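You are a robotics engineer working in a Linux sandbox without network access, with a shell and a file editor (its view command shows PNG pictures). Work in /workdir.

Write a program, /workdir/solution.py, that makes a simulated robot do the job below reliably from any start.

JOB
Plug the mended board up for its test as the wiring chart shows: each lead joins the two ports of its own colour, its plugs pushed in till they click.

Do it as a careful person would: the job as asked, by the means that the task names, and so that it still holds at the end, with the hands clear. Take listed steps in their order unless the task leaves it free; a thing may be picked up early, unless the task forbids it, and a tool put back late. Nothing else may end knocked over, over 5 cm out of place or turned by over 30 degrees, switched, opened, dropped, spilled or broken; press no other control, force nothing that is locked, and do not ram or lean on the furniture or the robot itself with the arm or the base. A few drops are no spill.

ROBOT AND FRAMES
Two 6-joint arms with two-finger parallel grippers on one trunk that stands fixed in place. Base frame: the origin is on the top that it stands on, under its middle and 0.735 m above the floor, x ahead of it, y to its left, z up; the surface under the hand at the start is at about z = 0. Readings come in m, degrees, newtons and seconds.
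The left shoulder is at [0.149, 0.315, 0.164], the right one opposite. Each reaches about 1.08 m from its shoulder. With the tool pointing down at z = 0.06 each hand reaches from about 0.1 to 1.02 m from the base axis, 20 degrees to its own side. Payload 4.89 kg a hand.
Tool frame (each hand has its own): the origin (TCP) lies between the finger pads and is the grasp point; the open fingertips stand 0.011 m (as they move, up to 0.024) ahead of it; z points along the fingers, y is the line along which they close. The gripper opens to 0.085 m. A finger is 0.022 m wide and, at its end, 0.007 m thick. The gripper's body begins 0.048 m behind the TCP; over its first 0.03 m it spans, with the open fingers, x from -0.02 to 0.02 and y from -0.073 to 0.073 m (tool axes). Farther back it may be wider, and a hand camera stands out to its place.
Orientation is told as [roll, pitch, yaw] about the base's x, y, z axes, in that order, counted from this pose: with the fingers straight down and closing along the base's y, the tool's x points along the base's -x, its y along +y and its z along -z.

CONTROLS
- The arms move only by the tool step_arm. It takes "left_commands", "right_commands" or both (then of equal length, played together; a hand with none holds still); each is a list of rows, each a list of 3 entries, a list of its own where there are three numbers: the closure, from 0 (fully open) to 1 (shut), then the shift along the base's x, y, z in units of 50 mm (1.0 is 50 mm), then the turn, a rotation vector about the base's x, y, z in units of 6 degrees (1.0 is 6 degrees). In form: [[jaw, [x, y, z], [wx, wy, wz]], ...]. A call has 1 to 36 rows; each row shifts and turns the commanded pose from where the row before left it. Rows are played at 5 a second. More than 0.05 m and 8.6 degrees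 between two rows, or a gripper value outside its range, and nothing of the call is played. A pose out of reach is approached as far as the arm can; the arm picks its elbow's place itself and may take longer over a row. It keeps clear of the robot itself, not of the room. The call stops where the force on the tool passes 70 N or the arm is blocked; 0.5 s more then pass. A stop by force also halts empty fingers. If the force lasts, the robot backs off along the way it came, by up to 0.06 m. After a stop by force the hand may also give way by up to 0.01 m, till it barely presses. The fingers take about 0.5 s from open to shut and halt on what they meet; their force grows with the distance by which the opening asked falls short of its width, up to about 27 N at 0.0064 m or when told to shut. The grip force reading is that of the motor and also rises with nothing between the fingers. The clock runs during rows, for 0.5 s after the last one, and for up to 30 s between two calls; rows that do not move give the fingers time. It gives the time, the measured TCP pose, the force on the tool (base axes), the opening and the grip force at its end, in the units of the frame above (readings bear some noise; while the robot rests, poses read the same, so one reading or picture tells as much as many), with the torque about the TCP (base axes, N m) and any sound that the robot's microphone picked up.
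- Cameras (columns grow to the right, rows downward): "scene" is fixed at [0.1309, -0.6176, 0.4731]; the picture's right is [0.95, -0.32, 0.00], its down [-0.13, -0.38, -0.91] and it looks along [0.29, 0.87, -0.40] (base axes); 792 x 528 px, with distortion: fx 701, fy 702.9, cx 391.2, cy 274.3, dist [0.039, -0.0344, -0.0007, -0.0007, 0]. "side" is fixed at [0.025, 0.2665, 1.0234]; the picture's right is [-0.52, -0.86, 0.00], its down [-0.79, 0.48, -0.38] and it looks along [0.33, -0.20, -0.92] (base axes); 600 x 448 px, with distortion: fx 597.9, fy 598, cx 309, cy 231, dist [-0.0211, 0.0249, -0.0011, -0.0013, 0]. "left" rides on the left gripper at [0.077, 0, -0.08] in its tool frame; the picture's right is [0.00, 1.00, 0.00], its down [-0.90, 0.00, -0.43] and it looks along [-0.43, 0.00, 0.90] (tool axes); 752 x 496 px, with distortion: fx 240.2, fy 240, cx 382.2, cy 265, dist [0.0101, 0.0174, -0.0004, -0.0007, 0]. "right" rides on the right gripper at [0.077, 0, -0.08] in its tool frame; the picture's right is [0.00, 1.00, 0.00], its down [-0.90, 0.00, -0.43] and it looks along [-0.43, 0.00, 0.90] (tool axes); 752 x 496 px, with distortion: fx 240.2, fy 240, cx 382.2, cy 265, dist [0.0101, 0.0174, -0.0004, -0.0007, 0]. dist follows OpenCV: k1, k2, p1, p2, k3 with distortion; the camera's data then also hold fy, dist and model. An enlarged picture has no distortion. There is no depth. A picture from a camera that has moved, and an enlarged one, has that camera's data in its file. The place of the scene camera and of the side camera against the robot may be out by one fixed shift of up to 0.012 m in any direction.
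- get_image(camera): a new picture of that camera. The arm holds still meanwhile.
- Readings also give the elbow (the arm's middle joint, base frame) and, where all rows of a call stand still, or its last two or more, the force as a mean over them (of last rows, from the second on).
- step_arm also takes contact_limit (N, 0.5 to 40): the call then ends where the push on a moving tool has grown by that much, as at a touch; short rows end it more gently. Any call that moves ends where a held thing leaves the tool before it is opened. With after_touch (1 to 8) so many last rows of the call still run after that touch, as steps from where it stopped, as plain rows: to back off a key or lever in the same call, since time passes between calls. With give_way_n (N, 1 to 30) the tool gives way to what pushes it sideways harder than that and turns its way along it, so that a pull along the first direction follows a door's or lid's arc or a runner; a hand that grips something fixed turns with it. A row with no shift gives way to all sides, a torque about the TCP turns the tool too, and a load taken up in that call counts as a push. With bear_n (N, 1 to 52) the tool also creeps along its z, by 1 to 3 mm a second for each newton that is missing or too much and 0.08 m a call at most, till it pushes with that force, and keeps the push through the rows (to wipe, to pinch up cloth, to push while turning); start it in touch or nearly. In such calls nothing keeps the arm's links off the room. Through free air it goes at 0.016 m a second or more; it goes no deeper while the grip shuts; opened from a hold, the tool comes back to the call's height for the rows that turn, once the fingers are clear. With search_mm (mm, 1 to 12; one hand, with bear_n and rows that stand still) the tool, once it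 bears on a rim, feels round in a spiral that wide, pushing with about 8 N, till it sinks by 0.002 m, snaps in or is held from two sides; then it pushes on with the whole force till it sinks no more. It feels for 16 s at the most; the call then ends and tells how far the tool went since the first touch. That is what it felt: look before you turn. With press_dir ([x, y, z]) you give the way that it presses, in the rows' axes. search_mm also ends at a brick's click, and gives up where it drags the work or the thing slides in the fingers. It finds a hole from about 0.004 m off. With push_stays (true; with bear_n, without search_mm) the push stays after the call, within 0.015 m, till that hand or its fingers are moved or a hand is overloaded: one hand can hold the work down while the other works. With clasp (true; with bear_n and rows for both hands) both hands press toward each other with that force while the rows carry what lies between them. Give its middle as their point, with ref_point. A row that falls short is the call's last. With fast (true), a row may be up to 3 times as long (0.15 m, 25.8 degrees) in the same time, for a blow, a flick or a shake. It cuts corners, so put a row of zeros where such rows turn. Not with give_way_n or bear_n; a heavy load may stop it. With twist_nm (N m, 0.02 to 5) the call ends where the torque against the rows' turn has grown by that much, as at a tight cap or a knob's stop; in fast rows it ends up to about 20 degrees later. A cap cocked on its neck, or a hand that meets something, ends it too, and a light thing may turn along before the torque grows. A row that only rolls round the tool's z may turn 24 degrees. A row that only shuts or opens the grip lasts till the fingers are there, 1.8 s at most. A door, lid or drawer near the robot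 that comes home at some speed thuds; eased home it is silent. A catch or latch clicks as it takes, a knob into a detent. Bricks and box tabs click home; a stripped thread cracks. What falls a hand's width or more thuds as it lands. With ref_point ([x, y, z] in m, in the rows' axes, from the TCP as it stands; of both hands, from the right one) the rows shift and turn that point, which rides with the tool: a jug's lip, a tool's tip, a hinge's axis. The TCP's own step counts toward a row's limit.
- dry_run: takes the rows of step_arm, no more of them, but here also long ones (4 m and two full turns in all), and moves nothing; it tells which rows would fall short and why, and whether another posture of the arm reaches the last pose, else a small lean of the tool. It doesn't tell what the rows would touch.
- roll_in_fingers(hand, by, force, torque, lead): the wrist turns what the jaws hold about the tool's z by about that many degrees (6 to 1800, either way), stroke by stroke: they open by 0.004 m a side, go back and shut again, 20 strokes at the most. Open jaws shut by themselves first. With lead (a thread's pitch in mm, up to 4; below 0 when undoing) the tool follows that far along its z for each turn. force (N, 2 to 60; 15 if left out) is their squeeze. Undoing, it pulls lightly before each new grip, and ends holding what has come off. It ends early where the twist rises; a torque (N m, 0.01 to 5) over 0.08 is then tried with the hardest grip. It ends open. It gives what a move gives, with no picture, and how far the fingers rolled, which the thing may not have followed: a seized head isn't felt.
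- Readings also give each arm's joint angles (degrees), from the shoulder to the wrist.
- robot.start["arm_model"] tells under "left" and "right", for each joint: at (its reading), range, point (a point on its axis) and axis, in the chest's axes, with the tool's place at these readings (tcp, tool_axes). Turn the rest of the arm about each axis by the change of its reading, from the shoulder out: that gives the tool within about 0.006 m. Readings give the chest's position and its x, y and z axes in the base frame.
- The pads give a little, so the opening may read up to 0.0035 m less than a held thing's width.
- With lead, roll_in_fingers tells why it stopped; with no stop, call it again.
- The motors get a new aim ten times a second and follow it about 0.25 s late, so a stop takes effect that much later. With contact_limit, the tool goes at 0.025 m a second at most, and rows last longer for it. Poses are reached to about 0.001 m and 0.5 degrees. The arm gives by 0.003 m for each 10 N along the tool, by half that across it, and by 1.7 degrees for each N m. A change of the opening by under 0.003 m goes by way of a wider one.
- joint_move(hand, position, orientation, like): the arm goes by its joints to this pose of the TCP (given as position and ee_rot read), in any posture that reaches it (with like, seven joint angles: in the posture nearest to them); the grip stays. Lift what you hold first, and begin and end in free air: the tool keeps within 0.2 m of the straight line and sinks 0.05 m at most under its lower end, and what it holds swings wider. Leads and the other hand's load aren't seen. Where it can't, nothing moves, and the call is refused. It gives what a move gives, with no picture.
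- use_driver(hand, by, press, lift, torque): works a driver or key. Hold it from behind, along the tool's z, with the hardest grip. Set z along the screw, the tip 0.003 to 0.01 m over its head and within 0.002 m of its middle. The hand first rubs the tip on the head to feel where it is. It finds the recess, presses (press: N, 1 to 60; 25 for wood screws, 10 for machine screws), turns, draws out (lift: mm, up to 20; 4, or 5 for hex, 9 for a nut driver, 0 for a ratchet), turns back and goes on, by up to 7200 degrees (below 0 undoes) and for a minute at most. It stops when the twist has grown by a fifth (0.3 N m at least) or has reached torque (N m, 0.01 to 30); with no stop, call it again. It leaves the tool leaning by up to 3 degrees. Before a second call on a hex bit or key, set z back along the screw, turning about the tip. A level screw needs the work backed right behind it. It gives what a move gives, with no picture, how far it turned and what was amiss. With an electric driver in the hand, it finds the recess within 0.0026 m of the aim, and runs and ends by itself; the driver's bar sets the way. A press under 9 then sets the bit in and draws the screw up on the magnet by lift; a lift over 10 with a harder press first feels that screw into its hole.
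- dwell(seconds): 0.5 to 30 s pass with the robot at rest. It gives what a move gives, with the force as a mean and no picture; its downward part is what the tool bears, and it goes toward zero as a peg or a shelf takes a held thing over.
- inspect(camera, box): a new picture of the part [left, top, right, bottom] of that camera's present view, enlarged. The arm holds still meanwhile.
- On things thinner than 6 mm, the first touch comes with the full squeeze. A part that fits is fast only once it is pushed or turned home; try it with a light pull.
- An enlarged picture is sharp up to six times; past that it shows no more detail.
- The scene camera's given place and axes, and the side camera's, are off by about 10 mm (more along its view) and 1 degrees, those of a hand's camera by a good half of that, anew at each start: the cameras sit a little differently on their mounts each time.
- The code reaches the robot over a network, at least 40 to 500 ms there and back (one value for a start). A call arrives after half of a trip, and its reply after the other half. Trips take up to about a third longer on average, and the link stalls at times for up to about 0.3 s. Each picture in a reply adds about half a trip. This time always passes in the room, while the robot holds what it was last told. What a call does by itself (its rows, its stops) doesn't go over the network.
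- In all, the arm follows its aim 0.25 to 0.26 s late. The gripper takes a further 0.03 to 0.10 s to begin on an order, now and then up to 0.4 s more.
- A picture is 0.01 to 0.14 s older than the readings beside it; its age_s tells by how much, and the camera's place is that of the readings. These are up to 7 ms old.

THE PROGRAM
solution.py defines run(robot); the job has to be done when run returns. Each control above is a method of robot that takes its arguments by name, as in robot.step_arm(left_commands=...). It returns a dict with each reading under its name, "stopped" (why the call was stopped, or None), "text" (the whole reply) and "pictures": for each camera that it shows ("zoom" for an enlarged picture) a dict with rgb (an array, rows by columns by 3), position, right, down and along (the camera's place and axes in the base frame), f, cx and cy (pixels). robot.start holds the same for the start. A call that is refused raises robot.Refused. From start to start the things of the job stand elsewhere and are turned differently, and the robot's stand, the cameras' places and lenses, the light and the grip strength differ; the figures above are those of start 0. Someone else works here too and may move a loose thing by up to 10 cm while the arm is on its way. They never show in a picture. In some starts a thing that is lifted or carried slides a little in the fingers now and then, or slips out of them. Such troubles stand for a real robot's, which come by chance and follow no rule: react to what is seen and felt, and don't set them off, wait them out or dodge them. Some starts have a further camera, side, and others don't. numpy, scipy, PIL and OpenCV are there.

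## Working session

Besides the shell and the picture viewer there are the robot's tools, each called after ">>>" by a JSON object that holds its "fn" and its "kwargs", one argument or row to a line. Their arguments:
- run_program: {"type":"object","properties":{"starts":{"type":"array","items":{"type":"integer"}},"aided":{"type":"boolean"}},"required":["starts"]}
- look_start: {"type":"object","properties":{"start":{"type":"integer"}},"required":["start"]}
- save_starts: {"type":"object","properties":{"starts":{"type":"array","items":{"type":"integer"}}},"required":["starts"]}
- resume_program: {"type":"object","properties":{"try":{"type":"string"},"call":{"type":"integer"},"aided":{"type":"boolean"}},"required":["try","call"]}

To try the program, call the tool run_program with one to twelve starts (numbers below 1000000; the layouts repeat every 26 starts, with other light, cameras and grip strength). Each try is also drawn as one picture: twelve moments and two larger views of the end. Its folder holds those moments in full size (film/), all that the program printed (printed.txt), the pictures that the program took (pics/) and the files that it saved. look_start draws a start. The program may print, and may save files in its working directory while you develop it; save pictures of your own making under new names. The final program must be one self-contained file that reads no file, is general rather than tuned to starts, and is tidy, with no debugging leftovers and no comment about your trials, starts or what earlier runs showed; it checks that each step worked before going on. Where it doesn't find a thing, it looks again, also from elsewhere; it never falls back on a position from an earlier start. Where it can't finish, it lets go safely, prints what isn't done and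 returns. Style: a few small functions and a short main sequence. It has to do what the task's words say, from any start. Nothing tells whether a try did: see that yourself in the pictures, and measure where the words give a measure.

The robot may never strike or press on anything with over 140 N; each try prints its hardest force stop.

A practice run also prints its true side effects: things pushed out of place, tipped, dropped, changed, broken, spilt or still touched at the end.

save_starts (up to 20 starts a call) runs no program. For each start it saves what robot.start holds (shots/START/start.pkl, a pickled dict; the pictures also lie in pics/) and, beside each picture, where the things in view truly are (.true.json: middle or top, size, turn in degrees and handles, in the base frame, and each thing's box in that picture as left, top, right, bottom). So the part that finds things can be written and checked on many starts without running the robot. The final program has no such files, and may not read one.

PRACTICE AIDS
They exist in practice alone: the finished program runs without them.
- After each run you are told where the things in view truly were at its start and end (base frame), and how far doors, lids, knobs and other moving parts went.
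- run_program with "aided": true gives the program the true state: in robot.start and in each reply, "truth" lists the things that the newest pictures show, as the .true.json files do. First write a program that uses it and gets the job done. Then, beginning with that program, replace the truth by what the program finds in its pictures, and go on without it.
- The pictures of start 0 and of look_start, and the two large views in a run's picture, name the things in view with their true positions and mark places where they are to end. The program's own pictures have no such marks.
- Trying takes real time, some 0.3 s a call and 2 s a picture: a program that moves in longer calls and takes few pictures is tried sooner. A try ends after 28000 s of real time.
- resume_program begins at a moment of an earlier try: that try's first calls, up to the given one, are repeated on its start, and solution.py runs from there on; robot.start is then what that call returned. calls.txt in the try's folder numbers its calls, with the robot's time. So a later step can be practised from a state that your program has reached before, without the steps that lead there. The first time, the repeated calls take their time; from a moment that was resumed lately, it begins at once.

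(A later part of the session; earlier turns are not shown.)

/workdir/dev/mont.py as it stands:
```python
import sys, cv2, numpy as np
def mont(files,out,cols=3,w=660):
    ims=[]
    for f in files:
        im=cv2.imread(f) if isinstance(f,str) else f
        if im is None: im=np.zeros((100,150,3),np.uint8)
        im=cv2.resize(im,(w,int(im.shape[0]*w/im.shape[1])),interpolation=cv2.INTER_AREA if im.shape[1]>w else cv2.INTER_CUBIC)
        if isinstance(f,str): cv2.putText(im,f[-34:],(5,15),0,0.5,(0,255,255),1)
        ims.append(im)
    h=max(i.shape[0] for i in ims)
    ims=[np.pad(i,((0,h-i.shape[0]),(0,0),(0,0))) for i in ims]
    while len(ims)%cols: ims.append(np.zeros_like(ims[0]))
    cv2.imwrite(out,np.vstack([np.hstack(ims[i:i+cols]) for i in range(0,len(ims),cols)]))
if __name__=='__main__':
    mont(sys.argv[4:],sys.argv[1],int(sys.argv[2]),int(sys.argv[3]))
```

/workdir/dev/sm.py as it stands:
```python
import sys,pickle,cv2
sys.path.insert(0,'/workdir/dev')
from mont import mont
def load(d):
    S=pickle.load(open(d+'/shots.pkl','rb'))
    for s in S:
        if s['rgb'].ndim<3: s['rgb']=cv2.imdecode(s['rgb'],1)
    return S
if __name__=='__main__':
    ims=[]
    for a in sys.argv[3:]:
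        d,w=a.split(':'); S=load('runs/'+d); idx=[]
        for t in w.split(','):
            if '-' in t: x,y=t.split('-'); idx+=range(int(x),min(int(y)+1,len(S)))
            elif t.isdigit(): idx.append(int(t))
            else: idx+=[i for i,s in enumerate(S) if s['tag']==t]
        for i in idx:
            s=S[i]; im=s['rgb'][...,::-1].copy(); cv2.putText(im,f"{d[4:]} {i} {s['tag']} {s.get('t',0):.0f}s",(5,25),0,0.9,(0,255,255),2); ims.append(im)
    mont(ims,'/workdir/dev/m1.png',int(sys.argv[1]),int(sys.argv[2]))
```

```bash
cd /workdir && python3 dev/sum.py 043 | cut -c1-300; grep -E "plug_stands_out" runs/043_start7012/log.txt | cut -c1-70; grep -m1 -B3 -A6 "snap" runs/043_start7012/log.txt | cut -c1-330; grep -c "snap" runs/043_start7012/log.txt; grep -c pop runs/043_start7012/log.txt; python3 dev/sm.py 4 376 043_start7012:check_ports
```

```text
043_start241  b b(-3,0,27)!stop!miss@72 b(-3,4,27)[lean25] Y. Y. b(-32,0,20) r R. R. G. G. B. B.++++++++
043_start293  b b(-3,0,27)!stop!miss@89 b(-3,0,27)[lean25]!stop Y. Y. b(-5,0,27)!stop r!stop R. R. g!stop G<n10,p-6> G. B. B.++++++++
043_start297  b b r Y^. Y. R. R<n10,p-6> G. G. B. B.++++++++
043_start319  b b(-3,0,27)!stop!miss@81 b(-3,0,27)[lean25]!stop Y. Y. b(-3,0,27)!stop!stop r R. R. g G. G. B. B.++++++++
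043_start323  b b!stop r Y^. Y. R. R. G. G. B. B.++++++++
043_start349  b b(-42,0,20)!stop r Y^. Y. R. R. G. G. B. B.++++++++
043_start7012  b b Y. Y. b!stop R. R. G. G. B. B.++++++++
043_start7013  b Y. Y. R. R. g G. G. B(-10,0,27)!stop!miss@285 B(-32,0,14)[lean25] B[yaw-135]^. B[lean25]<n10,p-24>++++++++
plug_stands_out t=393.2 red -0.1 seat [ 0.4281 -0.0846  0.0325] true N
plug_stands_out t=395.9 yellow -0.6 seat [0.4284 0.0207 0.0325] true N
plug_stands_out t=398.3 red -0.3 seat [0.4284 0.1045 0.0325] true None
plug_stands_out t=400.6 yellow -0.3 seat [0.4284 0.1485 0.0325] true N
plug_stands_out t=402.9 green -0.4 seat [0.4283 0.1925 0.0325] true No
plug_stands_out t=405.2 blue 0.1 seat [0.4284 0.2365 0.0325] true None
plug_stands_out t=407.6 green -0.1 seat [0.4284 0.3206 0.0325] true No
plug_stands_out t=410.0 blue -0.0 seat [0.4284 0.4255 0.0325] true Non
  shot 15 measure_hold
held_pose t=121.0 [  3.1   0.7 -19.6] -0.0 n=9 true None [0.2s]
    mv 123.1 l 2 [0.4128 0.1493 0.0499] [0.2, -2.1, -0.5] 0.0179 [-0.3, -0.5, -0.7]
    mv 130.1 l 3 [0.4254 0.1479 0.0512] [1.2, -0.8, -1.3] 0.0179 [1.6, -0.7, -0.9] the left tool went since the first touch: [0.0067, -0.0011, 0.0004] heard: snap stopped in row 3 (left hand): it sank and bears again, or is held from two sides; the commanded pose is now th
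    mv 131.9 l 3 [0.4246 0.1484 0.0511] [1.2, -0.9, -1.3] 0.0269 [0.0, 0.2, 1.0]
    mv 133.3 l 3 [0.4231 0.1477 0.1014] [1.2, -0.9, -1.3] 0.0269 [-0.7, 0.0, -0.1]
plug_in t=133.3 OK None [0.3s]
    mv 135.6 l 7 [0.3979 0.1693 0.2711] [0.1, 9.9, -0.2] 0.0269 [0.0, 0.4, -0.6]
  shot 16 survey
survey t=135.6 r(0.403,0.202,0|1.32) r(0.403,0.254,1|1.31) b(0.223,0.134,4|1.30) y(0.293,-0.040,-73|1.28) b(0.254,0.094,14|1.28) g(0.328,0.317,-25|1.28) g(0.351,0.364,-24|1.22) [1.4s]
8
0
```

View /workdir/dev/m1.png

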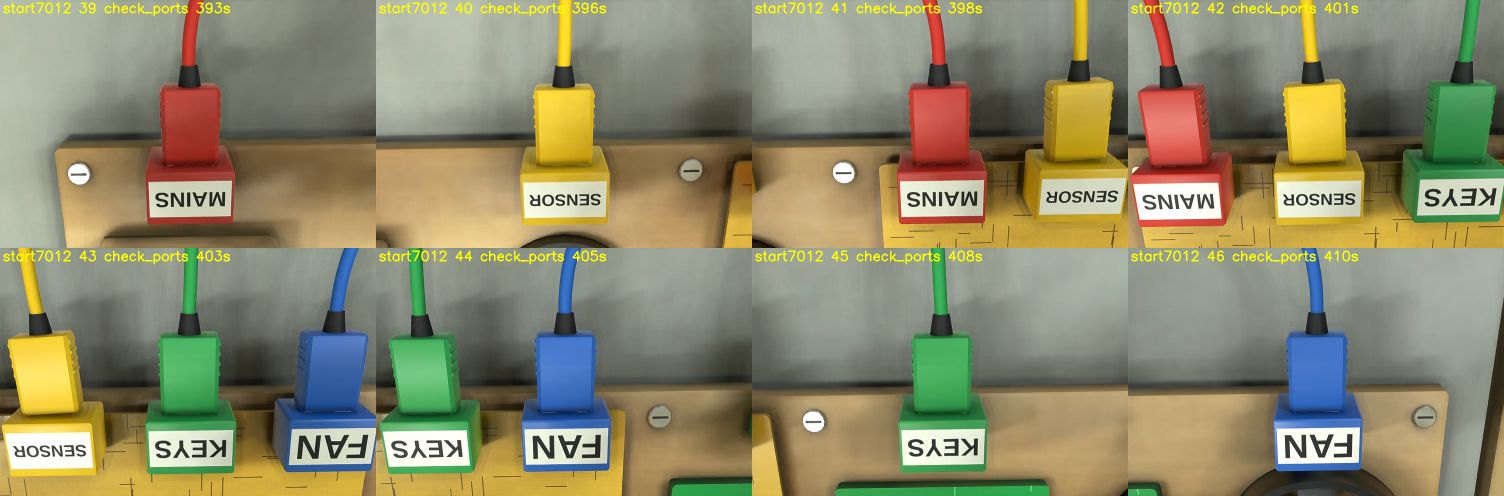

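```bash
cd /workdir; ls dev dev/p; cat dev/mk.sh; cp dev/p/a_vision.py dev/p/a_vision_v7.py; cp dev/p/b_work.py dev/p/b_work_v7.py; cat dev/p/a_vision.py
```

```text
dev:
aid.py
base.py
cal.py
colstat.py
firsts.py
geo.py
lay.py
m1.png
m2.png
mk.sh
mont.py
mounts.pkl
p
portgeo.py
prog.py
sm.py
solution_v6.py
sum.py
sv.py
sv2.py
t_cal.py
t_cast.py
t_cast2.py
t_deg.py
t_edge.py
t_geo.py
t_grip.py
t_grip2.py
t_held.py
t_hue.py
t_lab.py
t_plan.py
t_plug.py
t_q.py
t_same.py
t_slip.py
t_tangle.py
t_wb.py
truth.py
v.py
vg.py
xsum.py

dev/p:
a_vision.py
a_vision_v3.py
a_vision_v5.py
a_vision_v6.py
arm0.py
b_work.py
b_work_v2.py
b_work_v2b.py
b_work_v3.py
b_work_v4.py
b_work_v5.py
b_work_v6.py
vis0.py
vis1.py
x1.py
z_heap.py
z_hook.py
z_neck.py
z_pull.py
z_reach.py
z_roll.py
z_slip.py
z_stress.py
z_taut.py
z_taut2.py
#!/bin/sh
cd /workdir
cat dev/p/a_vision.py dev/p/b_work.py > dev/prog.py
if [ "$1" = final ]; then cp dev/prog.py solution.py; else cat dev/prog.py dev/p/z_hook.py > solution.py; fi
python3 -c "import sys; sys.path.insert(0,'.'); import solution" && wc -l dev/prog.py
"""Plugs four coloured leads into the test board, each between the two ports of its own colour.

The left arm does the work. Its camera first finds the ports and, from several sides, its own place on the hand.
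Loose plugs are moved out of the way before a lead is laid over their place. Lengths are in m, angles in degrees.
"""
from collections import Counter, defaultdict, namedtuple
from itertools import combinations, permutations, product

import cv2
import numpy as np
from scipy.ndimage import gaussian_filter1d, map_coordinates, maximum_filter
from scipy.optimize import least_squares
from scipy.spatial.transform import Rotation

MM = 0.001
X, Y, Z = np.eye(3)

# Each lead's hue, the spread of that hue and its least saturation, in the order in which the leads are plugged in.
COLOURS = {"yellow": (49, 10, 0.56), "red": (1, 16, 0.38), "green": (138, 28, 0.27), "blue": (221, 22, 0.33)}

# Sizes of a port (the white label on its top, its slot), of a plug and of a lead.
LABEL_Z, LABEL_BACK, LABEL_HALF, SLOT_Z = 0.044, 0.0100, (0.0061, 0.0130), 0.0325
PLUG_Z, PLUG_NOSE = 0.006, 0.011
TIP_WIDTH_MM = {"yellow": 9.2, "red": 11.6, "green": 14.0, "blue": 7.0}
LOOP_DEPTH, SLACK_REACH = 0.175, 0.25

# The hand, and its opening when shut on a cable, on a plug, and on a plug that lies flat.
FULL_OPENING, FINGER_HALF, FINGER_LENGTH = 0.085, 0.011, 0.0242
CABLE_WIDTHS, PLUG_WIDTHS, FLAT_WIDTHS = (0.0012, 0.0075), (0.0105, 0.022), (0.0165, 0.0191)
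NARROW_RELEASE, WIDE_RELEASE = 0.027, 0.046
USUAL_HOLD, LEAN = np.array([0.005, 0, -0.020]), 25
BASE_ROOM, TRUNK_ROOM, CARRY_Z = 0.275, 0.14, 0.076
IDLE_HAND = np.array([0.35, -0.4, 0.36])

# Where the hand goes to look: for the board (base frame), at it (side, yaw, pitch, roll), for plugs (board frame).
OVERVIEWS = [(0.36, 0.2, 0.25), (0.33, 0.15, 0.33), (0.40, 0.28, 0.30), (0.36, 0.2, 0.25)]
BOARD_VIEWS = [(0, 45, 0, 0), (0, 0, -22, 0), (-0.03, -45, 0, 0), (-0.05, 0, 0, 25), (0, 0, 20, 0), (0.05, 0, 0, -25),
               (0.15, 0, 0, 0), (-0.15, 0, 0, 0)]
LOOKOUTS = [(0.04, 0, 0.27), (0.07, -0.12, 0.22), (0.02, 0.12, 0.22), (0.12, -0.03, 0.25)]

# How the hand turns (yaw, pitch, roll) to bend a lead that keeps its plug on its side, and how it then lays it down.
KINK_BENDS, KINK_YAWS = [(0, 60, 0), (-235, 0, 0), (235, 0, 0)], [-100, 100, -100, 0, 100]

# How many grips in a row may miss and how often a lead is taken at most, and how often all ports are checked.
MOST_MISSES, MOST_TURNS, MOST_ROUNDS = 6, 24, 6

Plug = namedtuple("Plug", "colour middle yaw score")
Grip = namedtuple("Grip", "along side height opening lean", defaults=[0])
Hold = namedtuple("Hold", "offset lean")
Spot = namedtuple("Spot", "middle cost")
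Table = namedtuple("Table", "plugs corner maps")
Effort = namedtuple("Effort", "turns misses")

# Grips in mm from a plug's middle, on its body or on the cable behind it, and how little each kind is liked.
GRIPS = [Grip(*grip) for grip in [*product((-5, -3, -10), (0, -3, 3), (0, 4), (34, 27)),
                                  *product((-32, -42), range(-8, 9), [0], (20, 14))]]
ALONG_COST, OPENING_COST = {-5: 0, -3: 6, -10: 12, -32: 110, -42: 120}, {34: 0, 27: 7, 20: 0, 14: 10}
SEATED_GRIP, STACKED_HEIGHT = Grip(-5, 0, 0, 27), 14


def turn(yaw=0.0, pitch=0.0, roll=0.0):
    return Rotation.from_euler("xyz", [roll, pitch, yaw], degrees=True)


def grid(*ranges):
    return np.stack(np.meshgrid(*ranges, indexing="ij"), -1).reshape(-1, len(ranges)).astype(float)


def apart(a, b):
    """Horizontal distance between points."""
    return np.linalg.norm(np.asarray(a)[..., :2] - np.asarray(b)[..., :2], axis=-1)


# ---------------------------------------------------------------- pictures

class View:
    """A picture of the hand camera. `mount` is the camera's shift and turn against its nominal place."""

    def __init__(self, picture, mount, gains=1):
        self.picture, self.rgb = picture, np.float32(picture["rgb"] * gains)
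        self.set_mount(mount)

    def set_mount(self, mount):
        p = self.picture
        axes = Rotation.from_matrix(np.array([p["right"], p["down"], p["along"]]).T)
        self.origin = p["position"] + axes.apply(mount[:3])
        self.axes = (axes * Rotation.from_rotvec(mount[3:])).as_matrix()
        return self

    def project(self, points):
        p = self.picture
        local = (np.asarray(points) - self.origin) @ self.axes
        x, y = np.moveaxis(local[..., :2] / np.maximum(local[..., 2:], MM), -1, 0)
        k1, k2, p1, p2, k3 = p.get("dist", np.zeros(5))
        r = np.minimum(x * x + y * y, 6.0)
        gain = 1 + r * (k1 + r * (k2 + r * k3))
        x, y = x * gain + 2 * p1 * x * y + p2 * (r + 2 * x * x), y * gain + 2 * p2 * x * y + p1 * (r + 2 * y * y)
        return np.stack([p["cx"] + p["f"] * x, p["cy"] + p.get("fy", p["f"]) * y], -1)

    def sample(self, image, points):
        return sample(image, self.project(points)[..., ::-1])

    def from_above(self, corner, size, z):
        """The level plane at height z as a picture of one pixel a millimetre; rows run along x, columns along y."""
        points = grid(corner[0] + np.arange(size[0]) * MM, corner[1] + np.arange(size[1]) * MM, [z])
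        pixels = self.project(points).reshape(*size, 2).astype(np.float32)
        return cv2.remap(self.rgb, pixels, None, cv2.INTER_LINEAR)


def sample(image, places):
    return map_coordinates(image, np.moveaxis(places, -1, 0), order=1)


def white_balance(picture):
    """The gains that make the table, which fills the upper middle of the picture, a middle grey."""
    rows, columns, _ = picture["rgb"].shape
    return 125 / np.maximum(np.median(picture["rgb"][:rows // 3, columns // 4:-columns // 4], (0, 1)), 1)


def colour_mask(rgb, colour, enough=1.0):
    """Where the picture has this colour; a saturation of `enough` will do even if the colour's least is higher."""
    middle, spread, least = COLOURS[colour]
    hue, saturation, value = cv2.split(cv2.cvtColor(rgb, cv2.COLOR_RGB2HSV))
    right_hue = abs((hue - middle + 180) % 360 - 180) < spread
    return np.float32(right_hue & (saturation > min(least, enough)) & (value > 25))


def without_large_areas(mask):
    return mask * (1 - cv2.dilate(cv2.erode(mask, np.ones((38, 38))), np.ones((70, 70))))


def colour_maps(view, corner, size):
    """A map of each lead's colour on the table."""
    top = view.from_above(corner, size, 4 * MM)
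    return {colour: without_large_areas(colour_mask(top, colour, 0.32)) for colour in COLOURS}


def box_mean(image, rows, columns):
    """Mean of the image over a range of row and column offsets from each pixel."""
    n = max(map(abs, rows + columns))
    kernel = np.zeros((2 * n + 1, 2 * n + 1), np.float32)
    kernel[n + rows[0]:n + rows[1] + 1, n + columns[0]:n + columns[1] + 1] = 1
    return cv2.filter2D(image, -1, kernel / kernel.sum())


def steepest_rise(view, image, points, way, reach):
    """How far along `way` from the points the image rises most steeply, and its rise there per 0.1 mm."""
    shifts = np.arange(-reach, reach + 1e-9, 0.1 * MM)
    profile = view.sample(image, points + shifts[:, None, None] * way).mean(1)
    rise = gaussian_filter1d(profile, 3, order=1, mode="nearest")
    return shifts[rise.argmax()], rise.max()


# ---------------------------------------------------------------- finding the ports

def find_labels(view, corner=(0.2, -0.45), size=(480, 1250)):
    """White port labels as (colour, middle), the clearest first."""
    top = view.from_above(corner, size, LABEL_Z)
    white = top.min(2) / max(np.percentile(view.rgb.min(2), 60), 1)
    label = box_mean(white, (-6, 6), (-13, 13))
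    around = [box_mean(white, *box) for box in
              (((-6, 6), (15, 18)), ((-6, 6), (-18, -15)), ((-11, -8), (-13, 13)), ((8, 10), (-13, 13)))]
    contrast = (label - np.mean(around, 0)) * (label > 1.1 * np.max(around, 0)) * (np.min(around, 0) > 0.01)
    peaks = np.argwhere((contrast == maximum_filter(contrast, 21)) & (contrast > 0.3))
    front = box_mean(top, (-12, -8), (-11, 11))
    masks = {colour: colour_mask(front, colour) for colour in COLOURS}
    return [(colour, np.r_[corner + at * MM, LABEL_Z]) for at in sorted(peaks, key=lambda at: -contrast[tuple(at)])
            for colour in COLOURS if masks[colour][tuple(at)]]


def find_label_row(view):
    """The labels of all ports, two of each colour in one row, from right to left; None if they aren't all seen."""
    labels = find_labels(view)
    for (_, a), (_, b) in combinations(labels, 2):
        row = [(colour, p) for colour, p in labels if abs(np.cross(b - a, p - a)[2]) < 4 * MM * apart(a, b)]
        row = [label for colour in COLOURS for label in [label for label in row if label[0] == colour][:2]]
        if len(row) == 2 * len(COLOURS):
            return sorted(row, key=lambda label: label[1][1])
    return None


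def label_middle(view, guess):
    """The exact middle of a label from its four edges, or None where it isn't seen well."""
    white, middle = view.rgb.min(2), guess.copy()
    for axis, other, half, length in ((X, Y, *LABEL_HALF), (Y, X, *LABEL_HALF[::-1])):
        line = middle + np.linspace(-0.8, 0.8, 21)[:, None] * length * other
        near, rise = steepest_rise(view, white, line - half * axis, axis, 2 * MM)
        far, fall = steepest_rise(view, white, line + half * axis, -axis, 2 * MM)
        if min(rise, fall) < 1 or abs(near + far) > 1.5 * MM:
            return None
        middle += (near - far) / 2 * axis
    return middle


def fit_mount(sightings, mount, labels):
    """Camera mount and label places that best explain the sightings (view, label index, pixel), and the misses."""
    def unpack(q):
        return q[:6], np.c_[q[6:].reshape(-1, 2), labels[:, 2]]

    def misses(q):
        new_mount, places = unpack(q)
        for view in {view for view, _, _ in sightings}:
            view.set_mount(new_mount)
        return np.r_[np.ravel([view.project(places[i]) - pixel for view, i, pixel in sightings]),
                     10 * (places - labels).ravel()]

    fit = least_squares(misses, np.r_[mount, labels[:, :2].ravel()], loss="soft_l1", f_scale=0.3, x_scale=MM)
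    return *unpack(fit.x), abs(misses(fit.x)[:2 * len(sightings)])


def calibrate(views, row):
    """Camera mount and label places from views of the board; None if the views don't agree."""
    colours, labels = [colour for colour, _ in row], np.array([place for _, place in row])
    corner, size = labels.min(0)[:2] - 0.06, (np.ptp(labels, axis=0)[:2] / MM + 120).astype(int)
    sightings = [(view, i, view.project(seen)) for view in views for colour, seen in find_labels(view, corner, size)
                 for i, place in enumerate(labels)
                 if colour == colours[i] and apart(seen, place) < 0.03 and apart(seen, view.origin) < view.origin[2]]
    if len(sightings) < 16:
        return None
    mount, _, _ = fit_mount(sightings, np.zeros(6), labels)
    row = find_label_row(views[0].set_mount(mount))
    if row is None:
        return None
    labels = np.array([place for _, place in row])
    for _ in range(2):
        sightings = [(view, i, view.project(seen)) for view in views for i, place in enumerate(labels)
                     if (seen := label_middle(view.set_mount(mount), place)) is not None]
        if len(sightings) < 20:
            return None
        mount, labels, misses = fit_mount(sightings, mount, labels)
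    return (mount, labels) if np.median(misses) < 0.4 else None


# ---------------------------------------------------------------- finding the plugs

# A plug's plan in mm, along it (toward the tip) and across it, from its middle.
PLUG_INSIDE = grid(np.linspace(-11, 9.5, 6), np.linspace(-7.5, 7.5, 4))
PLUG_OUTSIDE = np.r_[grid(np.linspace(-10.5, 9, 6), [-11, 11]), grid([-14.5, 13], np.linspace(-7, 7, 4))]
PLUG_TIP, PLUG_BOOT = grid([13.5, 15, 16.5], [-2, 0, 2]), grid([-17.5, -16.5, -15.5], [-1, 0, 1])
PLUG_CABLE = grid([-26, -24, -22], [-1, 0, 1])


def laid_out(points, poses):
    """Points of a plug's plan for each of the poses (row, column, yaw)."""
    turned = np.exp(1j * np.radians(poses[:, 2:])) * (points[:, 0] + 1j * points[:, 1])
    return poses[:, None, :2] + np.stack([turned.real, turned.imag], -1)


def find_plugs(view, colours, corner, size):
    """Plugs lying on the table: a coloured body with a bright tip before it and a dark boot behind it."""
    top, found = view.from_above(corner, size, PLUG_Z), []
    light = top.min(2) / max(np.median(top.min(2)[top.min(2) > 0]) if top.any() else 1, 1)
    for colour in colours:
        mask = without_large_areas(colour_mask(top, colour))
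        soft = cv2.GaussianBlur(mask, None, 1.5)

        def score(poses):
            inside, outside, cable, tip, boot = (sample(image, laid_out(points, poses)).mean(1) for image, points in (
                (soft, PLUG_INSIDE), (soft, PLUG_OUTSIDE), (soft, PLUG_CABLE), (light, PLUG_TIP), (light, PLUG_BOOT)))
            return inside - 0.6 * outside + 0.15 * cable + 0.4 * np.clip(tip - boot, -1, 1)

        cores = 2 * np.argwhere(box_mean(mask, (-5, 5), (-5, 5))[::2, ::2] > 0.6)
        poses = np.array([[*core, yaw] for core in cores for yaw in range(-180, 180, 12)], float).reshape(-1, 3)
        scores = score(poses)
        while len(poses) and scores.max() > 0.7:
            best = poses[scores.argmax()]
            for scale in (1, 0.5, 0.25):
                near = best + scale * grid(range(-2, 3), range(-2, 3), range(-8, 9, 2))
                best = near[score(near).argmax()]
            middle, yaw = np.r_[corner + best[:2] * MM, PLUG_Z], (best[2] + 180) % 360 - 180
            found.append(Plug(colour, middle, yaw, score(best[None])[0]))
            scores[apart(poses, best) < 16] = 0
    return sorted(found, key=lambda plug: -plug.score)


def held_pose(view, colour, position, rotation):
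    """Middle (tool axes, from the TCP) and nose-down pitch of the held plug, and how many edges bear that out."""
    tint, light = (cv2.GaussianBlur(image / max(np.percentile(image[100:400, 270:480], 97), 20), None, 2)
                   for image in (colour_mask(view.rgb, colour) * np.ptp(view.rgb, axis=2), view.rgb.min(2)))
    edges = [(tint, (-19.1, 0, 2), -X), (tint, (-12.5, 0, 2.9), Z), (tint, (10.5, 0, 5.8), -X),
             (light, (19.3, 0, 1.9), -X)]
    for side in (-1, 1):
        edges += [(tint, (-12.3, 6 * side, -5.7), Z), (tint, (9, 8.95 * side, 4.5), -side * Y),
                  (light, (17.5, TIP_WIDTH_MM[colour] / 2 * side, 2), -side * Y)]

    def placed(poses, point):
        """A point of the plug (mm) in the base frame, for poses (x, y, z in mm, pitch) against the tool."""
        pitch = Rotation.from_rotvec(poses[..., 3:] * Y, degrees=True)
        return position + rotation.apply(poses[..., :3] + pitch.apply(point)) * MM

    sight = rotation.inv().apply(position - view.origin) + USUAL_HOLD
    sight /= np.linalg.norm(sight)
    poses = np.r_[USUAL_HOLD / MM, 0] + grid(np.arange(-13, 13, 0.7), range(-12, 13, 4), range(-45, 46, 3)) @ [
        [*np.cross(sight, Y), 0], [sight[0], 0, sight[2], 0], [0, 0, 0, 1]]
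    match = sum(side * np.minimum(view.sample(image, placed(poses, point + side * 1.2 * inward)), 0.6)
                for image, point, inward in edges for side in (1, -1))
    pose = poses[match.argmax()]
    for reach in (2.0 * MM, 1.2 * MM):
        seen = []
        for image, point, inward in edges:
            at, way = placed(pose, point), rotation.apply(inward)
            shift, rise = steepest_rise(view, image, at[None], way, reach)
            if rise > 0.01:
                seen.append((point, 0 if inward[1] else 1, view.project(at + shift * way)))
        fit = least_squares(lambda q: [(view.project(placed(q, point)) - pixel)[axis] for point, axis, pixel in seen]
                            + list((q - np.r_[USUAL_HOLD / MM, 0]) * [0.2, 0.2, 0.2, 0.05]), pose, loss="soft_l1")
        pose = fit.x
    return pose[:3] * MM, pose[3], np.sum(abs(fit.fun[:len(seen)]) < 3)
```

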